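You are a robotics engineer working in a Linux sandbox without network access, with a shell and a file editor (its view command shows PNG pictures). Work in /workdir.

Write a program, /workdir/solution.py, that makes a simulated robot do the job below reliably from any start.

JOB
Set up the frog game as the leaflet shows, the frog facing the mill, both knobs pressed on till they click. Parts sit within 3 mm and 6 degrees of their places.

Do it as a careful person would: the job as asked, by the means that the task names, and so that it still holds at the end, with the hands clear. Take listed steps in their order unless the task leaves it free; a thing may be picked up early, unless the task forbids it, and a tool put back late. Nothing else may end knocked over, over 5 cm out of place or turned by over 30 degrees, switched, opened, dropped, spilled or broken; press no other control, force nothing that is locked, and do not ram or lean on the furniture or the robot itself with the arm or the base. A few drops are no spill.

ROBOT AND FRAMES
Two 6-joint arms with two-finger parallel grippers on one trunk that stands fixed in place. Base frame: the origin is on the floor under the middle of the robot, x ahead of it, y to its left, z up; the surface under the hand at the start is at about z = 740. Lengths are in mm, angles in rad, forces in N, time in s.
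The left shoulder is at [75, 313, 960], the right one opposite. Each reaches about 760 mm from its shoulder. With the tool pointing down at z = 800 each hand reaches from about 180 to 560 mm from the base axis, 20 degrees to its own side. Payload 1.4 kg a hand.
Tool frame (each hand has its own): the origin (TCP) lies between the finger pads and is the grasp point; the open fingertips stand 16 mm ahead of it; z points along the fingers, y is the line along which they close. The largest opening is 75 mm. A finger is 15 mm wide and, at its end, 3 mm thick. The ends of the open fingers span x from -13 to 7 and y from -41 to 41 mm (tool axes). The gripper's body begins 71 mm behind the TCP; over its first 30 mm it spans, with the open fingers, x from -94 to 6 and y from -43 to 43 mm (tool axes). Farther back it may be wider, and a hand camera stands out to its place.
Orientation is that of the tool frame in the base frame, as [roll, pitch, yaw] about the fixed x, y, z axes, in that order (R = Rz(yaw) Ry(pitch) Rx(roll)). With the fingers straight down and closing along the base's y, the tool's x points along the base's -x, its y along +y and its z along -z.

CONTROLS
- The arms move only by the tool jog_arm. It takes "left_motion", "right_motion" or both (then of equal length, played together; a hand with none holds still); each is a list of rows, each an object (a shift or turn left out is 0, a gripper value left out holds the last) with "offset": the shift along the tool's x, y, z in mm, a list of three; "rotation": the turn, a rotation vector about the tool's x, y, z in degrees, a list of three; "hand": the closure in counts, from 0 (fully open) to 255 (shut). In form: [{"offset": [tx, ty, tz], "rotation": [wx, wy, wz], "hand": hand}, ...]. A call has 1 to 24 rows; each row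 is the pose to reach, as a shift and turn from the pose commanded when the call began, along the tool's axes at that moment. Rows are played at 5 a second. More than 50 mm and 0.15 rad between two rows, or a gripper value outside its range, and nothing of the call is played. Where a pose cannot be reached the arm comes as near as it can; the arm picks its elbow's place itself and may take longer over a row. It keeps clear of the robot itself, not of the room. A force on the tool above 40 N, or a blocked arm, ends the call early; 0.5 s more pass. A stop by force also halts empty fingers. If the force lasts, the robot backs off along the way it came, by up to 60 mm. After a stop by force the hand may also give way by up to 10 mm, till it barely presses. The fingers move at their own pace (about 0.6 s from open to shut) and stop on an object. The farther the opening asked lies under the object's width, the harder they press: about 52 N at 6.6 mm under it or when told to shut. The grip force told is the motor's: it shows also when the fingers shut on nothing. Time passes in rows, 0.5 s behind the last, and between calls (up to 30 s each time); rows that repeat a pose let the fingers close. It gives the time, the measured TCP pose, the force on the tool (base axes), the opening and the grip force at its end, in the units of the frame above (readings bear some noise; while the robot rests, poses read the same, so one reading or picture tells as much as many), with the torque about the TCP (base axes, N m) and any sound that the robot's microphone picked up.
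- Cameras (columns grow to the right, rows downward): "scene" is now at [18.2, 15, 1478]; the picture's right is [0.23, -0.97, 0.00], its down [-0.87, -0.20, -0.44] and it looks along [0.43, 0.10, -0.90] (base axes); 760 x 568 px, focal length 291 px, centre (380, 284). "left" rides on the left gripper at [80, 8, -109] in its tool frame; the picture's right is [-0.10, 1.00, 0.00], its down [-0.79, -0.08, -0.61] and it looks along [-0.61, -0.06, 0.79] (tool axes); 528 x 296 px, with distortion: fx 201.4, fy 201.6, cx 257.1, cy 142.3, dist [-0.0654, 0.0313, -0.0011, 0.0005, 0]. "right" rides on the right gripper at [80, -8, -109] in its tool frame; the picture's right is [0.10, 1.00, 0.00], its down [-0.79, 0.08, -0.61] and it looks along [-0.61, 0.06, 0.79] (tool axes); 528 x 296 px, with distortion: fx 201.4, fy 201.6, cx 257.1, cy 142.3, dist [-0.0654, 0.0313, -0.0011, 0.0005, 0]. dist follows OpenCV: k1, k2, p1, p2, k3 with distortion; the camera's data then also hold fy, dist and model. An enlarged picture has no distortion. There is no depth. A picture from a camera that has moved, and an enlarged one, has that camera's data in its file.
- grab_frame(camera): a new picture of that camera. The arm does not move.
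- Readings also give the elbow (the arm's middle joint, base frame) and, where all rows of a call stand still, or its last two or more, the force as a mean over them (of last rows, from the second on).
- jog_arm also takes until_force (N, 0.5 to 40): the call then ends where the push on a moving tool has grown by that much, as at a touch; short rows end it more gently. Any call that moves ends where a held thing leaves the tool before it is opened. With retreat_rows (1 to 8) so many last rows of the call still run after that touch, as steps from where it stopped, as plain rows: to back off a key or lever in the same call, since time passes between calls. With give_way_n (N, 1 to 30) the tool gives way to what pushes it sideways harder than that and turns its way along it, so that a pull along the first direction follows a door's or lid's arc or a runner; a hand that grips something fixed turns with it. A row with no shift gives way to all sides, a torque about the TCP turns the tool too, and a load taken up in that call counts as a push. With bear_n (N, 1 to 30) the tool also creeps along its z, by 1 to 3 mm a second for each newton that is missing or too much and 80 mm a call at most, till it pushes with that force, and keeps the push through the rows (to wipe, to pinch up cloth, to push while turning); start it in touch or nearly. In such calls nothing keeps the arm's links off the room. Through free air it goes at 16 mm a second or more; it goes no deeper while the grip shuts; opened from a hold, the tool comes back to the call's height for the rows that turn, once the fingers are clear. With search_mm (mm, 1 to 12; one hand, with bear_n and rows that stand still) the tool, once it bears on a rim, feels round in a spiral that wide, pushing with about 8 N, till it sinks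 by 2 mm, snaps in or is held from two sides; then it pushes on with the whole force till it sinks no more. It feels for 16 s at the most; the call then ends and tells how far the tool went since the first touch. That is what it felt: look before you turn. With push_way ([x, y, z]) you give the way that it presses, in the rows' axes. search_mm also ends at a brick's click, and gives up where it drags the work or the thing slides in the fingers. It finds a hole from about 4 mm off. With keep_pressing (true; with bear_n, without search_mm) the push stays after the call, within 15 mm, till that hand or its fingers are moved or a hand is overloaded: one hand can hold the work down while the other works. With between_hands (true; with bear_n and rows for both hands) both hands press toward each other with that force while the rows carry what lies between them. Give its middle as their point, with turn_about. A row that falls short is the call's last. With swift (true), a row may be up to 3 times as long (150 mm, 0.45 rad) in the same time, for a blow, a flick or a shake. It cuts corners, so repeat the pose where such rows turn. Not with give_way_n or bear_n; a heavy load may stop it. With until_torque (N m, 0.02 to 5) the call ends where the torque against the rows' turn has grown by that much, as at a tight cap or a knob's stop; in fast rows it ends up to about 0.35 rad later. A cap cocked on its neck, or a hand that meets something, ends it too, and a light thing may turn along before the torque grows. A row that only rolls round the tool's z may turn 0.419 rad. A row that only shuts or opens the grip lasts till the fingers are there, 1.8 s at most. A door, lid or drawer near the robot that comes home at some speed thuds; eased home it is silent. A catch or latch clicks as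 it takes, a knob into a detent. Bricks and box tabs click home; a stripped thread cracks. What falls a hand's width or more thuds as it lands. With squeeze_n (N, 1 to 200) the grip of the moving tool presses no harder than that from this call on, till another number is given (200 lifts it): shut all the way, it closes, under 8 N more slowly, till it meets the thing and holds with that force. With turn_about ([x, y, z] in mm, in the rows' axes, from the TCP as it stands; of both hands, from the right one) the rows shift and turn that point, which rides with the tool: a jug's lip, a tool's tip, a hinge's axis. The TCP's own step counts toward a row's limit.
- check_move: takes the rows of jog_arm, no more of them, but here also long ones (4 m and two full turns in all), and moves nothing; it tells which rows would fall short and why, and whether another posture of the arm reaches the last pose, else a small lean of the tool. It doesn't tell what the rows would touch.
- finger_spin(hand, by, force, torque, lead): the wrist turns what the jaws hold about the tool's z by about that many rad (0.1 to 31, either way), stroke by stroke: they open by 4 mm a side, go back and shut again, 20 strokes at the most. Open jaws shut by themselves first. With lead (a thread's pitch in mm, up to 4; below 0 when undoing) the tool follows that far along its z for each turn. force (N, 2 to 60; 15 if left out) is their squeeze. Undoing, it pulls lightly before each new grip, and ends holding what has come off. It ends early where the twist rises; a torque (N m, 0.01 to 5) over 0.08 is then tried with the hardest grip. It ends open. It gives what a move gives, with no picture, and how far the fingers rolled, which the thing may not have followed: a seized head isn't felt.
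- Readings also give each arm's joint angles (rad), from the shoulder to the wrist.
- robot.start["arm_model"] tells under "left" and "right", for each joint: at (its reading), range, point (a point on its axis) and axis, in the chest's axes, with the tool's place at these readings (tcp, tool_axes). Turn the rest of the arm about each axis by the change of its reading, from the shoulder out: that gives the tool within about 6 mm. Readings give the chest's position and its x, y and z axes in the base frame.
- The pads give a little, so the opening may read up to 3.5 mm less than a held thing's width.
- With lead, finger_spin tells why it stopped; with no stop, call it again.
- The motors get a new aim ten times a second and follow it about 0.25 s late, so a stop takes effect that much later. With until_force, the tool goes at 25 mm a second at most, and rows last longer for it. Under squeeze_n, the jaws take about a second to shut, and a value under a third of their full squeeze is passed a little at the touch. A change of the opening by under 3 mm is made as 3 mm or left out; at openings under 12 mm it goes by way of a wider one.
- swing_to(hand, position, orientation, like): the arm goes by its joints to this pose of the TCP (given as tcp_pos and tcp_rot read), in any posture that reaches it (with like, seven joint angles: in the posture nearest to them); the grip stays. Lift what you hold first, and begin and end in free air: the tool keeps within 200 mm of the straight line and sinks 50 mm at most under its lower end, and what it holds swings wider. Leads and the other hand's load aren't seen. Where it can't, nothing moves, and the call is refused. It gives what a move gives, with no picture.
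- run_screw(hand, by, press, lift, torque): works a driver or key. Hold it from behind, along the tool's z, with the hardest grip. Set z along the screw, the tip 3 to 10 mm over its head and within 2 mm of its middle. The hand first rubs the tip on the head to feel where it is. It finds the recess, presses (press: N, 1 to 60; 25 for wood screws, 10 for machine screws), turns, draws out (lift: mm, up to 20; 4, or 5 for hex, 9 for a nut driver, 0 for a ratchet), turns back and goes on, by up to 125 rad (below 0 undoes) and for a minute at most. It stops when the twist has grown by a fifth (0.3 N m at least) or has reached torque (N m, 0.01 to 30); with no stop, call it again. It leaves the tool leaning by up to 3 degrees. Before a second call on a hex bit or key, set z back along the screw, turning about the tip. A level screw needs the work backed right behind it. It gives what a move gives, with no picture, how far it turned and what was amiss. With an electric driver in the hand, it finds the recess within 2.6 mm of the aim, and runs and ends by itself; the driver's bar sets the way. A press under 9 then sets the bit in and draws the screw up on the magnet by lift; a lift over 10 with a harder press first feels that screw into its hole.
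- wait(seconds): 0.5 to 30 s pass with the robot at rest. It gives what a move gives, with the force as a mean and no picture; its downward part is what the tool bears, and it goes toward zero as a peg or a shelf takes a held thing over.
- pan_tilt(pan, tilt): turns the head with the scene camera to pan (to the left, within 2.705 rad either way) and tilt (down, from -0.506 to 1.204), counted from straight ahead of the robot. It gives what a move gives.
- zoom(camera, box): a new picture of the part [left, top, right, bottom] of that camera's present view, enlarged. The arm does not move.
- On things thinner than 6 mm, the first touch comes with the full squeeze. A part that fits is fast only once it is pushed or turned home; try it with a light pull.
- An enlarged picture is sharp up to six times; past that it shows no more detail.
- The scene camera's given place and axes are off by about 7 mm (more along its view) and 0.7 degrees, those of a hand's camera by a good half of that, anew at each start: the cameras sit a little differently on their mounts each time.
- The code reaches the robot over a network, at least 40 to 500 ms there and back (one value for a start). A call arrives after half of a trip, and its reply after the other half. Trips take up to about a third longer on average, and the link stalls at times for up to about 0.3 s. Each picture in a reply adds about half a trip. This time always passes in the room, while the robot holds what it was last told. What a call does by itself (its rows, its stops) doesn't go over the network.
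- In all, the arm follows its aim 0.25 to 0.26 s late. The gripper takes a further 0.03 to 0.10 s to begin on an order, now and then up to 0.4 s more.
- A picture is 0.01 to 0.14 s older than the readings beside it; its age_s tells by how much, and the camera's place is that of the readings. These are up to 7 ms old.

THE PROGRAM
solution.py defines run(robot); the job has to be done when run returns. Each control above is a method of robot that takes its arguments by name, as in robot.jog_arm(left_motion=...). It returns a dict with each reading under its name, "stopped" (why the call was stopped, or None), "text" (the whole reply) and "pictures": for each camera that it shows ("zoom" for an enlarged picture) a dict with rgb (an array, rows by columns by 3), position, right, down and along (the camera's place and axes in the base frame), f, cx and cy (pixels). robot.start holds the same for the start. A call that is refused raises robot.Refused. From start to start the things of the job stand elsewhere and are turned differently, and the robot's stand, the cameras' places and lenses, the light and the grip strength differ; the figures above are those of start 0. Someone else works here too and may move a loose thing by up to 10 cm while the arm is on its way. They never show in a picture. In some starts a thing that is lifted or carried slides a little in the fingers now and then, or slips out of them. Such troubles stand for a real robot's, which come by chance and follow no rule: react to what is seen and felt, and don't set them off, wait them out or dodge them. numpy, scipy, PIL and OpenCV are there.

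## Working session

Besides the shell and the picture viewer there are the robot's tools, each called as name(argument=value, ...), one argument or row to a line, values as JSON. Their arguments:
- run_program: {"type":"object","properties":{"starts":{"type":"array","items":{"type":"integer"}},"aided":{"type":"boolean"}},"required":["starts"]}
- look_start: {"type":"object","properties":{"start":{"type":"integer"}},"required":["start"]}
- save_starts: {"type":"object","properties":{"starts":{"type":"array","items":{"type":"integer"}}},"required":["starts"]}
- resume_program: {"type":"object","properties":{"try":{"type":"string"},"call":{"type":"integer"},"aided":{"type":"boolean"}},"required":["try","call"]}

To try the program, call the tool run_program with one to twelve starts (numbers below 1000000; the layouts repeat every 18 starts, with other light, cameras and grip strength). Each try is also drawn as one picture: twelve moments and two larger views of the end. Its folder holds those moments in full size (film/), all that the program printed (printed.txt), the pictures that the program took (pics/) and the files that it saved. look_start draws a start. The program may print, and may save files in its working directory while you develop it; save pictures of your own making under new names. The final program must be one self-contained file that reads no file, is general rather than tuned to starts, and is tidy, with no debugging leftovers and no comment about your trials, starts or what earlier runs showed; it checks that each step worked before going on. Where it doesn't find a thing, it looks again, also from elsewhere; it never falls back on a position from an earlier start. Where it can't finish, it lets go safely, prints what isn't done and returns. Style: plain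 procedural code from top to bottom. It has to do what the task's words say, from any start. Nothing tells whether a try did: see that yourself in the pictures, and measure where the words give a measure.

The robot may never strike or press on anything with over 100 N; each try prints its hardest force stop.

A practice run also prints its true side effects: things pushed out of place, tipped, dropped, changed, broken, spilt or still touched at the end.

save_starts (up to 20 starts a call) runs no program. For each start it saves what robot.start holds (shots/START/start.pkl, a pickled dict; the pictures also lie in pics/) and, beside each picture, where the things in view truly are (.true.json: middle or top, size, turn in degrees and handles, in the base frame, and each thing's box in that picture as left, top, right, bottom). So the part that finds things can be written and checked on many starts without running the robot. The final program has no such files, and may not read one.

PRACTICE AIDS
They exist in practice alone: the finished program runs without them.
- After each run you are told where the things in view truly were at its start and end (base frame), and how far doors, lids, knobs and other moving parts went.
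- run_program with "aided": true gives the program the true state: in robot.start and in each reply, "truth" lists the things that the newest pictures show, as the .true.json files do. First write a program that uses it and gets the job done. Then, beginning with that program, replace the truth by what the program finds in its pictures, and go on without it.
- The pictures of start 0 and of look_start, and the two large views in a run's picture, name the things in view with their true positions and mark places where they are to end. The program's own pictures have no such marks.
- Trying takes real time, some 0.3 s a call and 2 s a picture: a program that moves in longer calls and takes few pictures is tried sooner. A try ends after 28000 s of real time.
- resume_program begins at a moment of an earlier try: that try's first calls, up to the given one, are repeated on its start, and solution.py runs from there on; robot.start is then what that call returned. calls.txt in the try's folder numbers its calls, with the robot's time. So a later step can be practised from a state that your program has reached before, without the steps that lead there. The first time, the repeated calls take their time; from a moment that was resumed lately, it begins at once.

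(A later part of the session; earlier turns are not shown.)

```bash
cd /workdir && cat src/i_handle.py
```

```text
# ---------------------------------------------------------------- taking parts and putting them down

def holds_something(hand):
    arm = ARMS[hand]
    return arm["opening"] > max(2, arm["width"] - 25)


def measure_hold(hand, watched=True):
    """Finds out from pictures how the part sits in the hand: about as before, or clearly otherwise after a slip."""
    arm = ARMS[hand]
    part = arm["part"]
    if not holds_something(hand):
        raise Setback("the %s is not in the hand" % part["name"])
    views = [hand_view(hand, corners_of(part))] + (watched and watchers_views(corners_of(part)) or [scene_view(corners_of(part))])
    tool, wobble = tool_at(hand), 2.5 if part["name"] in ("frog", "knob", "wheel") else 0.3 if "panel" in part["name"] else 0.7
    spreads = [spread_of((1.3 * size, 1, 1.3 * size), (wobble, max(wobble, 1.5 * size), wobble), tool) for size in (1, 3, 10)]
    frame, share = fit_part(part, tool @ arm["hold"], views, spreads, tool[:3, 3])
    log("hold", twist_between(arm["hold"], inverse(tool) @ frame) * [1, 1, 1, 57, 57, 57])
    if share < 0.4:
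        raise Setback("the %s does not sit in the hand as it should" % part["name"])
    arm["hold"], part["pose"] = inverse(tool) @ frame, frame


def lift_for(hand, frame):
    """How far the held part has to rise from this pose to be clear of all around it."""
    part = ARMS[hand]["part"]
    points, bodies = apply(frame, part["kind"]["points"]), obstacles(part)
    return next((lift for lift in range(40, 110, 10) if clearance(points + lift * Z, bodies) > 9), 110)


def come_to(part, plan):
    """Brings the open hand to its hold on the part, looking twice on the way whether the part is still there."""
    hand, start = plan["hand"], plan["ends"][0]
    grip = start["frame"] @ plan["hold"]
    travel(hand, shifted(grip, start["exit"]), start["opening"])
    for left, step, within in ((0.4, 14, 2), (0, 8, 1.6)):
        view = hand_view(hand, corners_of(part))
        spreads = [spread_of((shift, shift, rise), (tilt, tilt, shift)) for shift, rise, tilt in ((2.5, 1.2, 0.4), (7, 3, 2))]
        seen, share = fit_part(part, part["pose"], [view], spreads)
        if left and mistaken(part, [view], share):
            raise Setback("a post was taken for one of the other length")
        if share > 0.45 and np.linalg.norm((seen - part["pose"])[:3, 3]) < 8:
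            grip, part["pose"] = seen @ inverse(part["pose"]) @ grip, seen
        elif left or cover(view, part, part["pose"])[1] > 0.4:
            part.update(pose=None, place=None)
            raise Setback("the %s is no longer where it was seen" % part["name"])
        ARMS[hand]["leaving"] = start
        move(hand, [shifted(grip, left * start["exit"])], step)
        settle(hand, shifted(grip, left * start["exit"]), within)
    return grip


def take(part, plan):
    part["tried"].append((plan["hand"], plan["hold"]))
    hand, grip = plan["hand"], come_to(part, plan)
    arm, resting = ARMS[hand], part["pose"]
    # The shutting fingers centre the part and turn it flat; in their own plane it stays where it is.
    miss = twist_between(np.eye(4), inverse(tool_at(hand)) @ grip) * (1, 0, 1, 0, 1, 0)
    set_fingers(hand, 0)
    log("grasp", arm["opening"], plan["width"])
    if abs(arm["opening"] - plan["width"] + 1) > 5:
        part["unsure"] = True
        raise Setback("the fingers did not get the %s as planned" % part["name"])
    part["place"] = None
    arm.update(part=part, hold=motion(miss, np.zeros(3)) @ inverse(plan["hold"]), width=plan["width"], leaving=None)
    move(hand, [shifted(grip, 12 * Z), shifted(grip, lift_for(hand, resting) * Z)], 8)
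    measure_hold(hand, False)


def draw_near(part):
    """Presses on a part that no hold can get at, and draws it to a better spot."""
    plan = plan_draw(part)
    if not plan:
        part["unsure"] = True
        raise Setback("there is no way to get at the %s" % part["name"])
    log("DRAW", part["name"], part["pose"][:3, 3], plan["way"], (part["pose"] @ plan["hold"])[:3, 2] * 10)
    hand, way, tool = plan["hand"], plan["way"], shifted(come_to(part, plan), -4 * Z)
    tools = [shifted(tool, share * way) for share in np.linspace(0, 1, 10)]
    play({hand: paced(hand, [pushing(hand, tool, -4 * Z, apply(tool, 16 * Z))], 3)})
    log("pressed", tool_at(hand)[:3, 3] - tool[:3, 3])
    play({hand: paced(hand, [pushing(hand, tool, 2 * unit(way) - 4 * Z, apply(tool, 16 * Z)) for tool in tools], 8)})
    log("drawn", tool_at(hand)[:3, 3] - tools[-1][:3, 3])
    part["pose"] = shifted(part["pose"], way)
    back_off(hand)
    park(hand)
    part["pose"] = None


def tool_for(hand, frame):
    return frame @ inverse(ARMS[hand]["hold"])


def bring(hand, frame, points, within=1.0):
    """Takes the held part straight to a pose and lets it rest there, with these points of it that near to their places."""
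    move(hand, [tool_for(hand, frame)], 8)
    settle(hand, tool_for(hand, frame), within, apply(ARMS[hand]["hold"], points), 5)


def lead(hand, steps, point=ORIGIN, pace=3.0):
    """Leads the held part through pairs of a pose and the force with which a point of it is to push."""
    play({hand: paced(hand, [pushing(hand, tool_for(hand, frame), force, apply(frame, point)) for frame, force in steps], pace)})


def let_go(hand, end):
    """Eases the hand, opens it and takes it away from the part."""
    arm = ARMS[hand]
    tool = tool_at(hand)
    play({hand: paced(hand, [pushing(hand, tool)], 4)})
    arm.update(part=None, leaving=end)
    back_off(hand)


def back_off(hand):
    end, tool = ARMS[hand]["leaving"], tool_at(hand)
    set_fingers(hand, end["opening"])
    near = paced(hand, straight(hand, [shifted(tool, 0.3 * end["exit"])], tool), 7)
    play({hand: near + straight(hand, [shifted(tool, end["exit"])], shifted(tool, 0.3 * end["exit"]))})
    ARMS[hand]["leaving"] = None


def set_down(hand, end, sure=True):
    """Leaves the held part on the table, or a panel in its rack."""
    part, frame = ARMS[hand]["part"], end["frame"]
    racked = "panel" in part["name"] and frame[2, 2] > 0.9
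    travel(hand, tool_for(hand, shifted(frame, (45 if racked else 30) * Z)))
    if sure or racked:
        measure_hold(hand, False)
    if racked:
        across = WORLD["rack"][:3, 1]
        ARMS[hand].update(end=end, rise=30)
        enter(hand, shifted(frame, 27 * Z), shifted(frame, 12 * Z), ORIGIN, [shift * across for shift in (0, 2, -2, 4, -4)])
    else:
        bring(hand, shifted(frame, 5 * Z), part["kind"]["hull"]["corners"], 2)
    lead(hand, [(shifted(frame, -Z), -1.5 * Z)])
    let_go(hand, end)
    part["pose"] = frame


# ---------------------------------------------------------------- fitting parts into the game

def hover(hand, frame):
    """Carries the part to a pose near its place, sends the other hand to watch it, and looks at both."""
    arm = ARMS[hand]
    travel(hand, tool_for(hand, frame))
    tools = [tool_for(hand, shifted(arm["end"]["frame"], share * arm["rise"] * Z)) for share in (0.6, 0)]
    scenes = [(tool @ arm["hold"], view_from(hand, tool), joints_at(hand, tool)) for tool in tools]
    watch(OTHER[hand], arm["part"], scenes, [joints_at(hand, shifted(tools[1], arm["end"]["exit"]))])
    settle(hand, tool_for(hand, frame), 2.5)
    look_again(hand)


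def look_again(hand):
    before = WORLD["board"]
    if not sight_board(hand):
        follow_board()
    if np.linalg.norm((WORLD["board"] - before)[:3, 3]) > 3:
        raise Setback("the board has moved")
    measure_hold(hand)


def poise(hand, frame, points, within=1.0):
    """Lets the held part rest at a pose, and checks by sight that it has not slid in the fingers meanwhile."""
    arm = ARMS[hand]
    for _ in range(4):
        if not landing(hand, [arm["end"]["frame"]], arm["rise"], False):
            raise Setback("the %s sits askew in the hand" % arm["part"]["name"])
        bring(hand, frame, points, within)
        before = apply(arm["hold"], points)
        measure_hold(hand)
        if np.linalg.norm(apply(arm["hold"], points) - before, axis=1).max() < 1.3 * within:
            return


def miss_of(hand, frame, point=ORIGIN):
    """Where a point of the held part is, counted from where this pose of the part has it."""
    return apply(ARMS[hand]["part"]["pose"], point) - apply(frame, point)


def tilted(rim, foot, corner, shares, back=0.0, depth=0.0, twist=0.0):
    """A part's pose over its socket with one corner of its foot lowest, that far back from the socket's corner and that deep."""
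    slopes = np.multiply(shares, 0.05 + 1.4 / np.array(foot[1])) * corner
    return rim @ pose(np.r_[-back * corner, -depth]) @ motion((0, 0, 0, -slopes[1], slopes[0], twist), np.r_[corner * foot[0], 0])


def best_corners(hand, rim):
    """The foot's corners, the one first at which the arm has the most room to tilt the part."""
    arm = ARMS[hand]
    points, bodies, options = hand_points(hand, arm["opening"]), obstacles(arm["part"]), []
    for corner in np.array([(1, 1), (-1, -1), (1, -1), (-1, 1)]):
        tools = [tool_for(hand, tilted(rim, arm["part"]["kind"]["foot"], corner, 1, 3, depth)) for depth in (5, -14)]
        options.append((min(clearance(apply(tools[0], points), bodies, 10), reach(hand, np.array(tools))[1].min() / 3), corner))
    options.sort(key=lambda option: -option[0])
    log("corners", options)
    return [corner for room, corner in options if room > min(3, options[0][0] - 0.1)]


def without_lift(hand, force, point):
    """The force, with as much more downward push as keeps the soft arm from rising at this point."""
    rates = joint_rates(hand, ARMS[hand]["joints"])
    rates = rates[:3] + np.cross(rates[3:].T, point - tool_at(hand)[:3, 3]).T
    give = rates / STIFFNESS @ rates[2]
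    return force - max(0, give @ force) / give[2] * Z


def sink(hand, target, step, force, wiggle):
    """Lets the held part down to its place in steps, so that it never pushes hard; returns how far above it it rests."""
    height, stuck = miss_of(hand, target)[2], 0
    while stuck < 2 and (height > 0.8 or stuck == 0):
        frame = shifted(target, max(0, height - step) * Z)
        twists = (wiggle, -wiggle, 0) if stuck else (0,)
        lead(hand, [(frame @ pose(rotation=rot_z(twist)), -force * (1 + stuck) * Z) for twist in twists], pace=4)
        before, height = height, miss_of(hand, target)[2]
        log("sink", miss_of(hand, target), np.degrees(twist_between(target, ARMS[hand]["part"]["pose"])[3:]), ARMS[hand]["force"])
        stuck = stuck + 1 if before - height < 1.2 or height < 0.8 else 0
    lead(hand, [(shifted(target, max(0, height) * Z), -0.7 * Z)])
    measure_hold(hand)
    log("rests", miss_of(hand, target), np.degrees(twist_between(target, ARMS[hand]["part"]["pose"])[3:]))
    return miss_of(hand, target)[2]


def into_socket(hand, target):
    """Dips one corner of the foot into the socket, slides it against both walls there, and rights the part as it sinks."""
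    foot = ARMS[hand]["part"]["kind"]["foot"]
    rim = shifted(target, (WORLD["board"][2, 3] - target[2, 3]) * Z)
    corners = best_corners(hand, rim)
    dip = min((0.05 + 1.4 / size) * (size - 2.5) for size in foot[1])
    hover(hand, tilted(rim, foot, corners[0], 1, 3, -14))
    for corner in (corners * 4)[:4]:
        point, walls, away = np.r_[corner * foot[0], 0], rim[:3, :2] * corner, -0.025 * corner[0] * corner[1]
        poise(hand, tilted(rim, foot, corner, 1, 3, -4), [point, -point])
        log("dip", corner, miss_of(hand, rim, point))
        for deeper in (0, 1.5, 3):
            if miss_of(hand, rim, point)[2] > 1.2 - dip:
                lead(hand, [(tilted(rim, foot, corner, 1, 3, dip + deeper), -0.8 * Z)])
                log("dipped", miss_of(hand, rim, point))
        # Each step: the shares of the tilt, how much deeper, the twist, and the pushes toward both walls and down.
        into_corner = [(1, 0, 0, 0, 0, 0.8), (1, 0, 0, 2.6, 0.5, 0.8), (1, 0, 0, 0.8, 2.6, 0.8), (1, 0.5, 0, 2.4, 0.8, 1.2), (1, 2, 0, 0.8, 0.8, 2)]
        along_wall = [((1, 0), 0, away, 0.3, 0.7, 1), ((1, 0), 1, away, 0.3, 0.3, 1.5), ((1, 0), 1, -away, 1.5, 0.3, 1.5), ((1, 0), 2, 0, 0.7, 0, 2)]
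        for steps in (into_corner, along_wall):
            depth = max(dip - 1, -miss_of(hand, rim, point)[2])
            if steps is into_corner or depth < dip + 2.5 or foot[1][1] < 2 * foot[0][1]:
                lead(hand, [(tilted(rim, foot, corner, shares, 0, depth + deeper, twist),
                             without_lift(hand, walls @ push - down * Z, apply(rim, point)))
                            for shares, deeper, twist, *push, down in steps], point)
                log("slid", miss_of(hand, rim, point), np.degrees(twist_between(rim, ARMS[hand]["part"]["pose"])[3:]))
        if sink(hand, target, 3.5, 2.5, 0.03) < 3:
            return
        lead(hand, [(ARMS[hand]["part"]["pose"], 0 * Z), (shifted(rim, 8 * Z), 0 * Z)], pace=5)
        look_again(hand)
    raise Setback("the %s does not go into its socket" % ARMS[hand]["part"]["name"])


def enter(hand, above, below, point, nudges):
    """Lowers the held part lightly from one pose to another till a point of it gets there, if need be a little aside."""
    for nudge in nudges:
        poise(hand, shifted(above, nudge), [point], 0.9)
        log("above", nudge, miss_of(hand, above, point))
        lead(hand, [(shifted(below, nudge), -0.5 * Z)], point, 2.0)
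        log("below", miss_of(hand, below, point))
        measure_hold(hand)
        log("below", miss_of(hand, below, point))
        miss = miss_of(hand, below, point)
        if miss[2] < 0.45 * (apply(above, point) - apply(below, point))[2] and np.linalg.norm(miss[:2]) < 4:
            return
        lead(hand, [(shifted(above, nudge), 0 * Z)])
        look_again(hand)
    raise Setback("the %s does not go in" % ARMS[hand]["part"]["name"])


def rest_on(hand, target, step, force, within):
    if sink(hand, target, step, force, 0.01) > within:
        raise Setback("the %s does not go all the way down" % ARMS[hand]["part"]["name"])


def into_forks(hand, target):
    hover(hand, shifted(target, 34 * Z))
    poise(hand, shifted(target, 28 * Z), [ORIGIN], 0.9)
    across = WORLD["board"][:3, 1]
    enter(hand, shifted(target, 18 * Z), shifted(target, 7 * Z), ORIGIN, [0 * across, 0 * across, 1.5 * across, -1.5 * across])
    rest_on(hand, target, 4, 1, 3.5)


def into_grooves(hand, target):
    """Sets a panel's ends into their posts' grooves, one after the other, and lets it down."""
    back = ARMS[hand]["part"]["name"] == "back panel"
    end = 135 * Y * np.sign(tool_for(hand, np.eye(4))[1, 0]) * -1 if back else 95 * X
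    along = target[:3, :3] @ unit(end)
    across, tops = np.cross(Z, along), np.array([TALL, TALL if back else SHORT]) - POST_DEPTH

    def held(first, second, shift):
        slope = (second - first) / (2 * np.linalg.norm(end))
        return motion(np.r_[first * Z + shift * along, slope * across], apply(target, end)) @ target

    high = max(tops[0] + 3, tops[1] + 17)
    hover(hand, held(tops[0] + 15, high + 12, -2))
    enter(hand, held(tops[0] + 3, high, -2), held(tops[0] - 6, high - 9, -2), end,
          [0 * across, 0 * across, 1.5 * across, -1.5 * across, -1.5 * along])
    low = min(tops[0] - 8, tops[1] + 3)
    move(hand, [tool_for(hand, held(low + 2, tops[1] + 5, 0))], 5)
    look_again(hand)
    enter(hand, held(low, tops[1] + 3, 0.8), held(low - 5, tops[1] - 6, 0.8), -end,
          [0 * along, 1.2 * along, along + 1.5 * across, along - 1.5 * across, 2.5 * along])
    rest_on(hand, target, 10, 1.5, 7)


def press_home(hand, seat):
    """Presses the held knob down ever harder till it clicks; returns whether it did."""
    WORLD["heard"] = ""
    for force in (4, 10, 15, 20, 25, 30, 34):
        try:
            lead(hand, [(seat, -force * Z)], pace=2.5)
        except Setback:
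            break
        log("press", force, miss_of(hand, seat), np.degrees(twist_between(seat, ARMS[hand]["part"]["pose"])[3:]), ARMS[hand]["force"])
        if WORLD["heard"] or np.linalg.norm(miss_of(hand, seat)) > 6 + force:
            break
    lead(hand, [(seat, -3 * Z), (seat, -Z)], pace=2.5)
    return "snap" in WORLD["heard"] or "click" in WORLD["heard"]


def onto_peg(hand, target):
    """Sets the knob on its post's peg and presses it home. Once it is down it is not lifted: it would take the post along."""
    knob = ARMS[hand]["part"]
    hover(hand, shifted(target, 26 * Z))
    post = min((part for part in PARTS if part["name"] == "tall post" and part["place"] is not None),
               key=lambda part: np.linalg.norm(part["pose"][:3, 3] - target[:3, 3]))
    top = apply(post["pose"], box((-12, 12), (-12, 12), (TALL - 35, TALL + 12)))
    views = watchers_views(top) + [hand_view(hand, top)]
    seen, share = fit_part(post, post["pose"], views, [spread_of(1.5, 0.7)], target[:3, 3])
    log("peg", apply(seen, TALL * Z) - target[:3, 3])
    seat = shifted(target, apply(seen, TALL * Z) - target[:3, 3]) if share > 0.5 else target
    enter(hand, shifted(seat, 14 * Z), shifted(seat, 4 * Z), ORIGIN, [ORIGIN, ORIGIN] + [1.2 * way for way in (X, Y, -X, -Y)])
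    for _ in range(2):
        if not knob["clicked"]:
            knob["clicked"] = press_home(hand, seat)
    if not knob["clicked"]:
        measure_hold(hand)
        if np.linalg.norm(miss_of(hand, seat)) > 4:
            raise Setback("the knob does not go onto its peg")


FITTINGS = {"wheel": (into_forks, 38), "back panel": (into_grooves, 108), "side panel": (into_grooves, 102), "knob": (onto_peg, 27)}


def choose_part(name, place):
    """The loose part for a place, freshly measured: one that was handled before, else the nearest; last one that was put off."""
    parts = [part for part in known_parts() if part["name"] == name and part["place"] is None]
    if not parts:
        raise Setback("no %s is to be seen" % name)
    part = min(parts, key=lambda part: (part["put off"], not part["chosen"], np.linalg.norm((part["pose"] - WORLD["board"] @ place)[:3, 3])))
    part["chosen"] = True
    if part["unsure"]:
        inspect(part)
    elif not look_closer(part):
        part["pose"] = None
    if part["pose"] is None:
        raise Setback("the %s is no longer where it was seen" % name)
    return part


def work_on(name, place):
    """One move toward filling a place of the game: a part goes into it, or is set down where it can be taken better."""
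    fitting, rise = FITTINGS.get(name, (into_socket, 35))
    part = choose_part(name, place)
    if part["place"] is not None:
        return
    plan = plan_move(part, WORLD["board"] @ place, rise)
    if not plan:
        if part["put off"]:
            draw_near(part)
        part["put off"] = True
        return
    hand = plan["hand"]
    log("PLAN", name, hand, plan["cost"], plan["final"], plan["width"], plan["hold"][:3, 3], plan["hold"][:3, 2] * 10, [e["opening"] for e in plan["ends"]])
    take(part, plan)
    end = landing(hand, [plan["ends"][1]["frame"]], rise if plan["final"] else 30)
    if not end:
        raise Setback("the %s sits askew in the hand" % name)
    if plan["final"]:
        ARMS[hand].update(end=end, rise=rise)
        fitting(hand, end["frame"])
        let_go(hand, landing(hand, [end["frame"]], 0, False) or end)
        part.update(pose=end["frame"], place=place)
    else:
        set_down(hand, end)
        part["tried"].pop()
    park(hand)
    follow_board()
    if ARMS[OTHER[hand]]["watching"]:
        sight_board(OTHER[hand])
    if np.abs(part["pose"][2, :3]).max() < 0.999 or not look_closer(part):
        part.update(pose=None, place=None)
    log("DONE", name, part["place"] is not None, part["pose"] is not None)
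    park(OTHER[hand])


def fetch_board():
    """Sets aside the parts that lie where the board is to slide, and draws it near."""
    length = WORLD["board"][0, 3] - WORK_X
    swept = (solid([box((-BOARD_HALF[0] - length - 25, BOARD_HALF[0]), (-BOARD_HALF[1] - 5, BOARD_HALF[1] + 5), (-40, 40))], 60), WORLD["board"])
    for part in known_parts():
        if part["place"] is None and clearance(apply(part["pose"], part["kind"]["points"]), [swept], 25, 0) < 10:
            plan = plan_aside(part, [swept])
            if not plan:
                raise Setback("the %s is in the board's way and cannot be moved" % part["name"])
            log("ASIDE", part["name"], plan["ends"][1]["frame"][:3, 3])
            take(part, plan)
            set_down(plan["hand"], plan["ends"][1])
            part["tried"].pop()
            park(plan["hand"])
    pull_board()
```

```bash
cd /workdir && cat src/z_run.py src/b_parts.py dev/f3.py dev/rp.py dev/lib.py
```

```text
# ---------------------------------------------------------------- the job

TRIES_FOR_A_STEP = 10


def spots_to_leave(part):
    """Lists of poses in which a held part may be left, the best list first."""
    if "panel" in part["name"] and "rack" in WORLD:
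        turns = np.array([0, np.pi]) + (part["name"] == "back panel") * np.pi / 2
        slots = [WORLD["rack"] @ pose((0, y, SLOT_FLOOR)) for y in SLOTS]
        yield [slot @ pose(rotation=rot_z(angle)) for slot in slots for angle in turns
               if all(np.linalg.norm((other["pose"] - slot)[:3, 3]) > 30 for other in known_parts(part))]
    spots, kind = free_spots(part), part["kind"]
    for rests in (kind["rests"][:1], tipped_rests(kind), kind["rests"][1:]):
        yield table_poses(kind, spots, rests)
    for height in (0, 8, 20):
        yield table_poses(kind, spots, [shifted(grounded(kind, part["pose"]), height * Z)])


def put_down(hand):
    """Leaves the held part in the rack or on a free spot of the table, upright if the hold allows."""
    part = ARMS[hand]["part"]
    lift = np.clip(TABLE + (135 if "panel" in part["name"] else 70) - corners_of(part)[:, 2].min(), 20, 100)
    move(hand, [shifted(tool_at(hand), lift * Z)], 6)
    end = next(filter(None, (landing(hand, frames, 30) for frames in spots_to_leave(part) if frames)), None)
    if not end:
        raise Setback("there is no place to put the %s down" % part["name"])
    set_down(hand, end, False)


def lower_in_place(hand):
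    """The last way to get rid of the held part: lowers it onto whatever is below."""
    arm = ARMS[hand]
    part, opening = arm["part"], min(WIDEST, arm["width"] + 15)
    points = np.vstack([apply(part["pose"], part["kind"]["points"]), apply(tool_at(hand), hand_points(hand, opening))])
    depth = next(depth for depth in range(0, 1000, 2) if clearance(points - (depth + 2) * Z, obstacles(part)) < 1)
    move(hand, [shifted(tool_at(hand), -depth * Z)], 6)
    let_go(hand, {"opening": opening, "exit": 60 * Z})
    part["pose"] = None


def recover():
    """After a setback: puts down what a hand holds, and takes both hands out of the way."""
    hands = sorted(SIDES, key=lambda hand: bool(ARMS[hand]["part"] or ARMS[hand]["leaving"]))
    for get_rid in (put_down, put_down, put_down, lower_in_place, lower_in_place):
        for hand in hands:
            arm = ARMS[hand]
            try:
                if arm["part"] and holds_something(hand):
                    get_rid(hand)
                elif arm["part"]:
                    arm["part"]["pose"] = None
                    arm.update(part=None, leaving={"opening": 10, "exit": 50 * Z})
                if arm["leaving"]:
                    back_off(hand)
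                park(hand)
            except Exception as setback:
                log("SETBACK in recovery", setback, "" if isinstance(setback, Setback) else traceback.format_exc()[-600:])
                print("While clearing the hands:", setback)


def place_in_line(name):
    """Sorts the parts as the leaflet does. All posts are one step; those that are hard to get at come last in it."""
    at_hand = any(part["name"] == name and part["place"] is None and not part["put off"] for part in known_parts())
    return list(KINDS).index(name.replace("short", "tall")), not at_hand


def next_step(tries):
    """The next thing to do, as a name, a function and its arguments; None if there is nothing more that can be done."""
    steps = [("survey", survey, ())] * ("board" not in WORLD)
    steps += [("learn " + hand, learn_arm, (hand,)) for hand, arm in ARMS.items() if len(arm["sightings"]) < 4]
    if not steps:
        look_over()
        to_fill = [("%s at %s" % (name, place[:2, 3]), work_on, (name, place))
                   for name, place in sorted(open_places(), key=lambda entry: place_in_line(entry[0]))]
        steps += [("search", search, ())] * (bool(missing_parts()) and tries.get("search", 0) < TRIES_FOR_A_STEP)
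        if to_fill and tries.get(to_fill[0][0], 0) < TRIES_FOR_A_STEP:
            steps += [("pull", fetch_board, ())] * bool(WORLD["board"][0, 3] > WORK_X + 25) + to_fill
        elif not board_is_home():
            steps += [("push", push_board, ())]
    return steps[0] if steps and tries.get(steps[0][0], 0) < TRIES_FOR_A_STEP else None


def set_up_game():
    tries, setbacks = {}, 0
    while setbacks < 25 and not any(arm["part"] for arm in ARMS.values()):
        try:
            step = next_step(tries)
            if not step:
                return
            name, work, arguments = step
            tries[name] = tries.get(name, 0) + 1
            log("STEP", name, tries[name])
            work(*arguments)
        except Exception as setback:
            log("SETBACK", setback, "" if isinstance(setback, Setback) else traceback.format_exc()[-600:])
            print("Setback:", setback)
            setbacks += 1
            recover()
        checkpoint()


def main(robot):
    get_ready(robot)
    set_up_game()
    undone = ["a %s is not in its place" % name for name, _ in open_places()]
    undone += ["a knob has not clicked" for part in PARTS if part["name"] == "knob" and part["place"] is not None and not part["clicked"]]
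    undone += ["the board is not back where it lay"] * ("board" in WORLD and not board_is_home())
    print("Not done: " + "; ".join(undone) if undone else "The frog game is set up.")

# ---------------------------------------------------------------- the game's parts

TABLE = 740.0
BOARD_HEIGHT = 34.0
BOARD_HALF = (122.0, 162.0)
POST_X, POST_Y, FROG_X, MILL_X, HOLE_X, HOLE_Y = 102.0, 142.0, 44.0, -58.0, -40.0, 86.0
TALL, SHORT, POST_DEPTH = 98.0, 58.0, 16.0
SLOTS, SLOT_FLOOR = (-50.0, 0.0, 50.0), 5.0  # of the rack that the panels stand in


def board_shape():
    """The board, its origin in the middle of its top, x toward its back. Its edges are the rims of that top."""
    shape = solid([box((-BOARD_HALF[0], BOARD_HALF[0]), (-BOARD_HALF[1], BOARD_HALF[1]), (-BOARD_HEIGHT, 0))], 6)
    square = np.array([(1, 1), (-1, 1), (-1, -1), (1, -1)])
    angles = np.arange(24) * np.pi / 12
    rims = [(square * BOARD_HALF)[::-1], square * (26.7, 22.7) + (FROG_X, 0), square * (22.7, 32.7) + (MILL_X, 0)]
    rims += [square * 12.6 + corner * (POST_X, POST_Y) for corner in square]
    rims += [square * (9.7, 6.7) + (HOLE_X, y + leg) for y in (-HOLE_Y, HOLE_Y) for leg in (-26, 26)]
    rims += [np.c_[np.cos(angles), np.sin(angles)] * radius + (x, y)
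             for x, radius in ((45, 19.2), (HOLE_X, 17.2)) for y in (-HOLE_Y, HOLE_Y)]
    edges = []
    for rim in rims:
        for a, b in zip(rim, np.roll(rim, -1, axis=0)):
            length, along = np.linalg.norm(b - a), unit(b - a)
            count = max(1, int(length / (6 if length > 100 else 2.5)))
            edges += [np.r_[a + (b - a) * (n + 0.5) / count, 0, along, 0, Z, -along[1], along[0], 0] for n in range(count)]
    shape.update(edges=np.array(edges), colour="pale", holes={"pieces": [prism(rim, 2, [0]) for rim in rims[1:]]})
    return shape


def resting_poses(shapes, twins, weight_at):
    """The poses in which a part can rest on the level z = 0, the upright one first."""
    hull = ConvexHull(np.vstack([shape["corners"] for shape in shapes]))
    rests = [pose((0, 0, -hull.min_bound[2]))]
    for plane in face_planes(hull):
        if not any(rest[2, :3] @ twin[:3, :3] @ plane[:3] < -0.95 for rest in rests for twin in twins):
            rest = pose((0, 0, -plane[3]), rotation_onto(plane[:3], -Z))
            corners, weight = apply(rest, hull.points), apply(rest, weight_at)
            stand = ConvexHull(corners[corners[:, 2] < 0.5, :2], qhull_options="QJ").equations
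            if (stand[:, :2] @ weight[:2] + stand[:, 2]).max() < -0.1 * weight[2]:
                rests.append(rest)
    return rests


def grounded(kind, frame):
    """A part's pose shifted so that it touches the level z = 0, its origin over that of the level."""
    return shifted(frame, -np.r_[frame[:2, 3], apply(frame, kind["hull"]["corners"])[:, 2].min()])


def stances_of(kind, rests):
    """These poses of a part, turned to all headings that look different."""
    stances = []
    for rest in rests:
        turned = np.array([pose(rotation=rot_z(angle)) @ rest for angle in np.radians(np.arange(-180, 180, 15))])
        alike = np.abs(turned[:, None, None] @ np.array(kind["twins"]) - turned[:, None]).max(axis=(3, 4)).min(axis=2) < 0.01
        stances += list(turned[~np.tril(alike, -1).any(axis=1)])
    return stances


@functools.cache
def stances(name, manner):
    """The poses in which a part may be met: "upright", "lying", or "leaning" on something at any tilt that leaves it low."""
    kind = KINDS[name]
    rests = [shifted(kind["rests"][0], SLOT_FLOOR * Z * ("panel" in name))] if manner == "upright" else kind["rests"][1:]
    if manner == "leaning":
        rests, heights, angles = [], np.linspace(-0.995, 0.995, 160), 2.39996 * np.arange(160)
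        for up in np.c_[np.sqrt(1 - heights ** 2) * np.cos(angles), np.sqrt(1 - heights ** 2) * np.sin(angles), heights]:
            rest = grounded(kind, pose(rotation=rotation_onto(up, Z)))
            if apply(rest, kind["hull"]["middle"])[2] < 65 and all(old[2, :3] @ twin[:3, :3] @ up < 0.98 for old in rests for twin in kind["twins"]):
                rests.append(rest)
    return stances_of(kind, rests)


def kind_of(shapes, places, grips, turns=1, foot=None, hull=None, twins=None):
    """A kind of part.

    places: where its origin belongs, in the board's frame. grips: (point, closing line, width, dislike).
    turns or twins: the turns that leave it unchanged. foot: half the size of all that goes into the board,
    and the size of one leg of it.
    """
    twins = twins or [pose(rotation=rot_z(2 * np.pi * k / turns)) for k in range(turns)]
    hull = hull or shapes[0]
    return {"shapes": shapes, "hull": hull, "colour": shapes[0]["colour"], "twins": twins, "foot": foot,
            "places": [pose(place) for place in places], "grips": grips,
            "points": np.vstack([hull["edges"][:, :3], hull["skin"][:, :3]]),
            "rests": resting_poses(shapes, twins, hull["skin"][:, :3].mean(axis=0))}


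def frog_kind():
    ring = lathe([(3.7, 0)], sides=8)
    hip, knee, ankle = ring + (-10.3, 14.3, 32), ring + (-15.4, 17.9, 21), ring + (-17.5, 16.9, 11)
    trunk = [ellipsoid((2.8, 0, 27.4), (24.7, 19.8, 16.7), 0.37, 16), ellipsoid((-11.9, 0, 53), (14.7, 18.9, 6.5), 0.54, 16),
             ellipsoid((-17.7, 0, 35.4), (17.6, 19.2, 4.7), 0.06, 16)]
    pairs = [ellipsoid((-8.2, 11.1, 58.5), (5.5, 5.5, 5.5), sides=10), ellipsoid((13.7, 16.5, 18.5), (13.2, 6.4, 9.2), sides=12),
             ellipsoid((-20.9, 16.2, 12.7), (5.9, 5.6, 2.7), sides=10), np.vstack([hip, knee]), np.vstack([knee, ankle])]
    base = box((-26, 26), (-22, 22), (0, 11))
    shapes = [solid(trunk + [piece for pair in pairs for piece in mirrored(pair)], 2, "green", True), solid([base], 1.5),
              solid([ellipsoid((-15.9, 0, 43.6), (11, 15.4, 8.3), sides=12)], 2, "red", True)]
    outline = [(26, 11), (26, 34), (-6, 65), (-25, 62), (-35, 35), (-26, 11)]
    grips = [((0, 0, 31), Y, 39, 0), ((-8, 0, 38), Y, 39, 0.6), ((-12, 0, 50), Y, 38, 3), ((0, 0, 8), X, 52, 5),
             ((-4.5, 0, 34), X, 61, 6), ((-7, 0, 32), Z, 64, 7)]
    return kind_of(shapes, [(FROG_X, 0, -9)], grips, foot=((26, 22), (52, 44)), hull=solid([base, prism(outline, 1, (-20, 20))], 3))


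def mill_kind():
    stem = prism([(-10.9, 12), (10.9, 12), (9.5, 31), (-9.5, 31)], 1, (24, 30))
    prong = prism([(3.7, 31), (9.5, 31), (8.4, 46), (6.1, 46), (3.7, 41.6)], 1, (24, 30))
    pieces = [box((-22, 22), (-32, 32), (0, 12))] + mirrored(stem) + [p for half in mirrored(prong, 0) for p in mirrored(half)]
    shapes = [solid(pieces, 1.5, "red"), solid([box((-15, 15), (-21, 21), (12, 12.2))], 1.5)]
    grips = [((0, 0, 28), Y, 60, 0), ((0, 0, 36), Y, 60, 0.4), ((0, 27, 30), Y, 6, 1.5), ((0, 27, 32), X, 19, 2.5),
             ((0, 0, 13), X, 44, 2)]
    return kind_of(shapes, [(MILL_X, 0, -9)], grips, 2, ((22, 32), (44, 64)))


def wheel_kind():
    plates = [box((-17.2, 17.2), (-21, 21), (-1.7, 1.7)) @ rot_y(angle) for angle in (np.pi / 4, -np.pi / 4)]
    axle = lathe([(2.5, -33), (2.5, 33)], 1, 12)
    twins = [pose(rotation=rot_z(flip) @ rot_y(k * np.pi / 2)) for flip in (0, np.pi) for k in range(4)]
    grips = [((0, 0, 6), X, 27, 0), ((0, 0, 8), Y, 42, 3)]
    return kind_of([solid(plates, 1.5, "yellow"), solid([axle], 1.5, "dark", True)], [(MILL_X, 0, 24.5)], grips, twins=twins,
                   hull=solid([box((-13.4, 13.4), (-21, 21), (-13.4, 13.4)), axle], 2))


def bridge_kind():
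    angles = np.linspace(0, np.pi, 17)
    arch = [prism([(r * np.cos(a), 22 + r * np.sin(a)) for r in (20, 32) for a in ends], 0, (-9, 9))
            for ends in zip(angles, angles[1:])]
    grips = [((0, 0, 47), X, 18, 0), ((0, 15, 43), X, 18, 0.4), ((0, 0, 24), Y, 64, 2), ((0, 26, 21), Y, 12, 3),
             ((0, 0, 31), Y, 64, 5), ((0, 0, 48), Z, 12, 4), ((0, 18.4, 40.4), unit(Y + Z), 12, 4)]
    return kind_of([solid(arch + mirrored(box((-9, 9), (20, 32), (0, 22))), 2, "blue")],
                   [(HOLE_X, y, -9) for y in (HOLE_Y, -HOLE_Y)], grips, 2, ((9, 32), (18, 12)))


def post_kind(height, x):
    bar = np.vstack([box((3.5, 12), (3.5, 12), (0, height - 2.2)), box((4.9, 12), (4.9, 12), [height])])
    core = box((-6.1, 6.1), (-6.1, 6.1), (0, height))
    pegs = [lathe([(4, height), (4, height + 9.5), (3.2, height + 11)], sides=16)] if x > 0 else []
    shapes = [solid([core] + [p for half in mirrored(bar, 0) for p in mirrored(half)], 2, "brown")]
    shapes += [solid([peg], 1, "pale", True) for peg in pegs]
    grips = [((0, 0, z), Y, 24, abs(z - 42) / 60) for z in np.arange(height - 8, 29, -12.0)] + [((0, 0, height / 4), Y, 24, 2)]
    grips += [((0, 0, height / 2), Z, height, 4)] * (x < 0)
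    return kind_of(shapes, [(x, y, -POST_DEPTH) for y in (-POST_Y, POST_Y)], grips, 4, ((12, 12), (24, 24)),
                   solid([box((-12, 12), (-12, 12), (0, height))] + pegs, 3))


def back_panel_kind():
    top = [(y, 94 - 16 * (y / 135) ** 2) for y in np.linspace(-135, 135, 13)]
    grips = [((0, y, z), X, 6, (y / 70) ** 2 + (75 - z) / 30) for y in (-105, -80, -55, -30, 0, 30, 55, 80, 105) for z in (72, 58)]
    return kind_of([solid([prism([(-135, 0), (135, 0)] + top, 0, (-3, 3))], 3, "green")], [(POST_X, 0, 0)], grips)


def side_panel_kind():
    outline = [(-95, 0), (95, 0), (95, 78), (77, 78), (-95, 38)]
    grips = [((x, 0, 46 + 0.23 * x), Y, 6, ((x - 10) / 60) ** 2) for x in (-60, -40, -20, 0, 20, 40)]
    return kind_of([solid([prism(outline, 1, (-3, 3))], 3, "green")], [(0, y, 0) for y in (-POST_Y, POST_Y)], grips)


def knob_kind():
    pieces = [lathe([(12, 0), (12, 12)]), lathe([(12, 12), (13.5, 18.7), (9.3, 26.5), (5, 28.5), (1, 29)])]
    grips = [((0, 0, 18), Y, 27, 0), ((0, 0, 24), Y, 27, 2), ((0, 0, 14.5), Z, 29, 4)]
    return kind_of([solid(pieces, 1.5, "red", True)], [(POST_X, y, TALL - POST_DEPTH) for y in (POST_Y, -POST_Y)], grips, 24,
                   hull=solid([lathe([(12, 0), (13.6, 19), (8, 29)], sides=12)], 3))


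BOARD = board_shape()
RACK = solid([box((x - 12, x + 12), ends, (0, 27)) for x in (-60, 60) for ends in ((-78, -54), (-46, -4), (4, 46), (54, 78))]
             + [box((-48, 48), (y - 6, y + 6), (0, SLOT_FLOOR)) for y in (-68, 68)], 4)
KINDS = {"frog": frog_kind(), "mill": mill_kind(), "wheel": wheel_kind(), "bridge": bridge_kind(),
         "tall post": post_kind(TALL, POST_X), "short post": post_kind(SHORT, -POST_X),
         "back panel": back_panel_kind(), "side panel": side_panel_kind(), "knob": knob_kind()}
# offline re-run of the first find_parts with recorded zooms
exec(open('/workdir/dev/rp.py').read())
for run in sys.argv[1:]:
    rs=list(records(run,['confirm'],None,0,40))
    st=sorted(glob.glob('/workdir/runs/%s/state_*.pkl'%run),key=lambda p:int(p.split('_')[-1][:-4]))[0]
    WORLD.clear(); load_state(pickle.load(open(st,'rb')))
    old=[(p['name'],p['pose']) for p in PARTS if p['pose'] is not None]
    first=rs[0]['call']; WORLD.pop('rack',None)
    def zv(c):
        v=dict(view_of(load_pic(zooms(run)[c]),WORLD['gains']['scene']),camera='scene'); v['pose']=WORLD['scene error']@v['pose']; return v
    wide=zv(first-1); zs=[zv(c) for c in sorted({r['call'] for r in rs if r['views'][0]['camera']=='scene'})]
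    def scene_view(points,margin=20):
        ok=[v for v in zs if in_picture(v,points).all()]
        return min(ok,key=lambda v:np.linalg.norm(project(v,points.mean(0))[0]-v['centre'])) if ok else wide
    for p in PARTS: p['pose']=None
    out=[]
    def log(*a):
        if a[0]=='confirm' and 'post' in a[3]: out.append('%s %s %s %s'%(a[2][0],a[3][0],a[5][:2].round(),' '.join('%s%.2f'%(n[0],s) for n,s in a[7])))
    t=time.time(); find_parts(wide)
    print(run,'%.0fs'%(time.time()-t),'missing',[p['name'] for p in missing_parts()])
    if len(sys.argv)<4: print('   '+'\n   '.join(out))
    s=int(run.split('start')[1])%18
    t=json.load(open(glob.glob('/workdir/shots/%d/pics/*scene*.true.json'%s)[0])); t=t if isinstance(t,list) else t.get('things',t)
    DEV['truth']=t
    bad=[(p['name'],p['pose'][:2,3].round(),truth_of(p,p['pose']).round()) for p in known_parts() if not isinstance(truth_of(p,p['pose']),str) and np.linalg.norm(truth_of(p,p['pose']))>15]
    if bad or missing_parts(): print('   BAD',bad); print('   '+'\n   '.join(out))
# offline replay of recorded fits:  exec this, then  for r in records(run): redo(r)
exec(open('/workdir/dev/lib.py').read())
import functools
@functools.lru_cache(None)
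def zooms(run):
    calls=[l.split() for l in open('/workdir/runs/%s/calls.txt'%run)]
    z=[int(c[0]) for c in calls if c[0].isdigit() and c[-1]=='zoom']
    pics=sorted(glob.glob('/workdir/runs/%s/pics/*_zoom.png'%run),key=lambda p:int(p.split('/')[-1].split('_')[0]))
    z=z[len(z)-len(pics):]
    return dict(zip(z,pics))
def records(run,who=None,name=None,lo=0,hi=1e9):
    f=open('/workdir/runs/%s/records.pkl'%run,'rb')
    while True:
        try: r=pickle.load(f)
        except EOFError: return
        r['run']=run; r['name']=r['state']['parts'][r['part']]['name']; r['call']=r['state']['calls']
        if (who is None or r['who'] in who) and (name is None or r['name'] in name) and lo<=r['call']<=hi: yield r
def load_view(run,v):
    w=view_of(load_pic(zooms(run)[v['call']]),WORLD['gains'][v['camera']])
    return dict(v,rgb=w['rgb'],maps={})
def setup(r):
    WORLD.clear(); load_state(r['state'])
    return PARTS[r['part']],[load_view(r['run'],v) for v in r['views']]
def err(r,frame):
    if isinstance(r['truth'],str): return np.full(3,np.nan)
    m=KINDS[r['name']]['hull']['middle']
    return r['truth']+apply(frame,m)-apply(r['best'][0],m)
def redo(r):
    part,views=setup(r)
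    frame,share=fit_part(part,r['frame'],views,r['spreads'],r['pivot'])
    return frame,share,part,views
import glob,sys,pickle,json,time
import numpy as np
np.set_printoptions(precision=2,suppress=True,linewidth=200)
for _f in sorted(glob.glob('/workdir/src/[a-y]_*.py')): exec(compile(open(_f).read(),_f,'exec'))
def pic_of(r): return list(r['pictures'].values())[0]
def load_pic(path):
    j=json.load(open(path[:-4]+'.json')); j={k:(np.array(v) if isinstance(v,list) else v) for k,v in j.items()}
    j['rgb']=cv2.imread(path)[...,::-1]; return j
def undist(p):
    if 'dist' not in p: return p
    K=np.array([[p['f'],0,p['cx']-.5],[0,p['fy'],p['cy']-.5],[0,0,1]]); K2=K.copy(); K2[1,1]=p['f']
    q=dict(p); q['rgb']=cv2.undistort(np.ascontiguousarray(p['rgb']),K,np.array(p['dist']),None,K2); return q
def draw(view,bodies,others=[],scale=2,crop=None,raw=None):
    im=(np.clip(view['rgb'],0,1)**0.8*255).astype(np.uint8)[...,::-1]
    im=cv2.resize(im,None,fx=scale,fy=scale,interpolation=cv2.INTER_CUBIC); allp=[]
    for k in range(len(bodies)):
        P,n,o=seen_edges(view,bodies,k,others,1500)
        if not len(P): continue
        U=(project(view,P)[0]+.5)*scale-.5; allp.append(U)
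        for u,oo in zip(U,o): cv2.circle(im,(int(u[0]*16),int(u[1]*16)),12,(255,255,0) if oo else (255,0,255),-1,cv2.LINE_AA,4)
    if crop and allp:
        U=np.vstack(allp); c=(U.min(0)+U.max(0))/2
        im=cv2.getRectSubPix(im,crop,(float(int(c[0])),float(int(c[1]))))
    return im
def sheet(ims,cols,path='/workdir/dev/m.png',w=None):
    if w: ims=[cv2.resize(i,(w,int(i.shape[0]*w/i.shape[1])),interpolation=cv2.INTER_AREA) for i in ims]
    H=max(i.shape[0] for i in ims);W=max(i.shape[1] for i in ims)
    out=np.zeros((H*((len(ims)+cols-1)//cols),W*cols,3),np.uint8)
    for k,i in enumerate(ims): out[k//cols*H:k//cols*H+i.shape[0],k%cols*W:k%cols*W+i.shape[1]]=i
    cv2.imwrite(path,out)
def tcp_of(r,h): return pose(r[h+'_tcp_pos'],Rotation.from_euler('xyz',r[h+'_tcp_rot']).as_matrix())
def scatter(x,y,c=None,size=(240,170),xl=None,yl=None,title=''):
    im=np.full((size[1],size[0],3),255,np.uint8); xl=xl or max(np.abs(x).max(),1e-9); yl=yl or max(np.abs(y).max(),1e-9)
    cv2.line(im,(size[0]//2,0),(size[0]//2,size[1]),(200,200,200)); cv2.line(im,(0,size[1]//2),(size[0],size[1]//2),(200,200,200)); cv2.rectangle(im,(0,0),(size[0]-1,size[1]-1),(0,0,0))
    for k,(a,b) in enumerate(zip(x,y)): cv2.circle(im,(int(size[0]/2*(1+.95*a/xl)),int(size[1]/2*(1-.95*b/yl))),2,[(200,0,0),(0,0,220),(0,160,0)][0 if c is None else int(c[k])],-1)
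    cv2.putText(im,'%s x%.3g y%.3g'%(title,xl,yl),(3,12),0,.4,(0,0,0)); return im
```

```bash
cd /workdir && sh dev/build.sh; cat src/y_dev.py dev/chaos.py; cat dev/build.sh dev/buildc.sh dev/ed.py
```

```text
2522 solution.py

import os, pickle, re, time, traceback
DEV = {"file": None, "t0": time.time(), "calls": 0, "truth": [], "pictures": 0, "time": 0, "records": None}


def log(*items):
    def show(item):
        if isinstance(item, np.ndarray):
            return np.array2string(item, precision=1, suppress_small=True, max_line_width=250)
        if isinstance(item, (list, tuple)):
            return "(" + " ".join(map(show, item)) + ")"
        return "%.2f" % item if isinstance(item, (float, np.floating)) else str(item)
    print("%d" % DEV["calls"], *map(show, items), file=DEV["file"], flush=True)


def keep_picture(name, view, bodies, others):
    if DEV["file"] is None:
        return
    im = np.ascontiguousarray((np.clip(view["rgb"], 0, 1) ** 0.8 * 255).astype(np.uint8)[..., ::-1])
    for k in range(len(bodies)):
        points = seen_edges(view, bodies, k, others, 500)[0]
        for u in project(view, points)[0]:
            cv2.circle(im, (int(u[0] * 16), int(u[1] * 16)), 8, (255, 255, 0), -1, cv2.LINE_AA, 4)
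    cv2.imwrite("fit_%03d_%s_%s.jpg" % (view.get("call", DEV["calls"]), view["camera"], name.replace(" ", "")), im, [cv2.IMWRITE_JPEG_QUALITY, 85])


def truth_of(part, frame):
    names = {"frog": "cast frog", "mill": "mill frame", "wheel": "paddle wheel", "knob": "post knob"}
    middle = apply(frame, part["kind"]["hull"]["middle"])
    things = [t for t in DEV["truth"] if t["name"] == names.get(part["name"], part["name"])]
    boards = [t for t in DEV["truth"] if t["name"] == "game board"]
    if not things:
        return ""
    thing = min(things, key=lambda t: np.linalg.norm(middle - t["centre"]))
    offset = WORLD["board"][:3, 3] - 17 * Z - boards[0]["centre"] if boards else DEV.get("offset", 0)
    DEV["offset"] = offset
    return middle - offset - thing["centre"]


def index_of(part):
    return next((k for k, other in enumerate(PARTS) if other is part), None)


def snapshot(full=False):
    state = {"calls": DEV["calls"], "world": {k: v for k, v in WORLD.items() if k != "robot" and (full or k != "leaflet")},
             "arms": {hand: dict(arm, part=index_of(arm["part"]), sightings=arm["sightings"] if full else [], doubt=arm["doubt"] if full else None)
                      for hand, arm in ARMS.items()},
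             "parts": [{k: v for k, v in part.items() if k != "kind"} for part in PARTS]}
    if "overview" in WORLD:
        state["world"]["overview"] = dict(WORLD["overview"], rgb=None, maps={})
    return state


def load_state(state):
    DEV["calls"] = state["calls"]
    WORLD.update(state["world"])
    PARTS[:] = [dict({"clicked": False, "put off": False} | part, kind=KINDS[part["name"]]) for part in state["parts"]]
    ARMS.update({hand: dict(arm, part=None if arm["part"] is None else PARTS[arm["part"]]) for hand, arm in state["arms"].items()})
    for part in PARTS:
        if part["place"] is not None:
            part["place"] = next(p for p in part["kind"]["places"] if np.allclose(p, part["place"]))


def record(part, frame, views, spreads, given, best, kept):
    if DEV["file"] is None or DEV.get("quiet"):
        return
    who = traceback.extract_stack()[-3].name
    if who != "fits_of":
        log("fit", who, part["name"], best[1], kept[0], [(c, *v) for c, v in kept[1].items()],
            twist_between(frame, best[0]) * [1, 1, 1, 57, 57, 57], truth_of(part, best[0]))
        for view in views:
            keep_picture(part["name"], view, bodies_of(part, best[0]), in_the_way(view, part))
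    pickle.dump({"who": who, "state": snapshot(), "part": index_of(part), "frame": frame, "spreads": spreads, "pivot": given, "best": best,
                 "truth": truth_of(part, best[0]), "views": [dict(view, rgb=None, maps={}) for view in views]}, DEV["records"])
    DEV["records"].flush()


plain_enlarged = enlarged


def enlarged(*arguments):
    return dict(plain_enlarged(*arguments), call=DEV["calls"])


class Counted:
    def __init__(self, robot):
        self.robot, self.Refused, self.start = robot, robot.Refused, robot.start

    def __getattr__(self, name):
        def call(**arguments):
            DEV["calls"] += 1
            reply = getattr(self.robot, name)(**arguments)
            DEV["truth"] = reply.get("truth") or DEV["truth"]
            DEV["time"] = reply.get("time", DEV["time"])
            if name != "zoom":
                odd = [line for line in reply["text"].split("\n") if line.strip() and not re.match(r"(time|left_|right_|chest|head|truth|heard|taken|\w+ joints allow)", line)]
                key = re.sub(r"[-\d.]+", "", " ".join(odd))
                DEV[key] = DEV.get(key, 0) + 1
                if odd and DEV[key] < 12:
                    log("TEXT", " | ".join(odd)[:300])
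            return reply
        return call


def checkpoint():
    pickle.dump(snapshot(True), open("state_%d.pkl" % DEV["calls"], "wb"))
    log("CHECKPOINT", DEV["time"], time.time() - DEV["t0"], time.process_time())


def restore(robot):
    if robot.start.get("time", 0) < 1 and "left_tcp_pos" in robot.start:
        return False
    load_state(pickle.load(open(open("/workdir/dev/resume.txt").read().strip(), "rb")))
    WORLD["robot"] = robot
    return True


def run(robot):
    DEV["file"], DEV["records"] = open("log.txt", "w"), open("records.pkl", "wb")
    robot = Counted(robot)
    try:
        if restore(robot):
            set_up_game()
        else:
            main(robot)
        log("END", [name for name, _ in open_places()], DEV["time"])
    except Exception:
        log(traceback.format_exc()[-700:])
        print("CRASH")


def print(*items, **options):
    import builtins
    if options or not str(items[0]).startswith(("Setback", "While")):
        builtins.print(*items, **options)


# ---- dev only: drop parts on purpose
CH = {"skip": [], "dropped": [], "tries": {}, "rng": None, "names": None}
plain_open, plain_travel, plain_work, plain_ready = open_places, travel, work_on, get_ready
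SETS = __SETS__


def get_ready(robot):
    plain_ready(robot)
    CH["rng"] = np.random.default_rng(int(abs(robot.start["left_tcp_pos"][0] * 10 + robot.start["right_tcp_pos"][1] * 1000)) + __SEED__)
    CH["names"] = SETS[CH["rng"].integers(len(SETS))]
    log("CHAOS set", CH["names"])


def open_places():
    return [(n, p) for n, p in plain_open() if (CH["names"] is None or n in CH["names"] or "." + n in CH["names"]) and not any(p is q for q in CH["skip"])]


def work_on(name, place):
    key = name + str(place[:2, 3])
    CH["tries"][key] = CH["tries"].get(key, 0) + 1
    if CH["tries"][key] >= __MOST__:
        CH["skip"].append(place)
        log("GIVEN UP", name)
        return
    plain_work(name, place)


def travel(hand, tool, opening=None):
    part = ARMS[hand]["part"]
    if not part or part["name"] not in CH["names"] or any(part is p for p in CH["dropped"]):
        return plain_travel(hand, tool, opening)
    CH["dropped"].append(part)
    way = route(hand, joints_at(hand, tool), ARMS[hand]["opening"])
    if not way:
        return plain_travel(hand, tool, opening)
    ARMS[hand].update(sag=np.zeros(6), watching=False)
    rows = paced(hand, way, 30)[:CH["rng"].integers(2, 10)]
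    play({hand: rows})
    log("CHAOS drop", part["name"], len(rows), part["pose"][:3, 3])
    try:
        play({hand: [ARMS[hand]["aim"]] * 2}, min(WIDEST, ARMS[hand]["opening"] + 12))
        move(hand, [shifted(tool_at(hand), 30 * Z)])
    finally:
        set_fingers(hand, 0)
    raise Setback("CHAOS: the held thing left the tool")
cd /workdir; cat src/[a-z]_*.py > solution.py; python -c "import ast;ast.parse(open('solution.py').read())"; wc -l solution.py
#!/bin/sh
# buildc.sh SETS SEED MOST
cd /workdir; sh dev/build.sh; sed "s/__SETS__/$1/; s/__SEED__/$2/; s/__MOST__/$3/" dev/chaos.py >> solution.py; python -c "import ast;ast.parse(open('/workdir/solution.py').read())"
def sub(path, old, new, count=1):
    path='/workdir/src/'+path
    s=open(path).read()
    assert s.count(old)>=1, (path, old)
    open(path,'w').write(s.replace(old,new) if count==0 else s.replace(old,new,count))
def swap(path, name, text):
    """replace the function called name by text"""
    import re
    path='/workdir/src/'+path
    s=open(path).read()
    a=s.index('def %s('%name)
    m=re.search(r'\n\n\n(?=\S)|\n\n(?=# ---)',s[a:])
    b=a+m.start() if m else len(s.rstrip('\n'))
    open(path,'w').write(s[:a]+text.strip('\n')+s[b:])
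```

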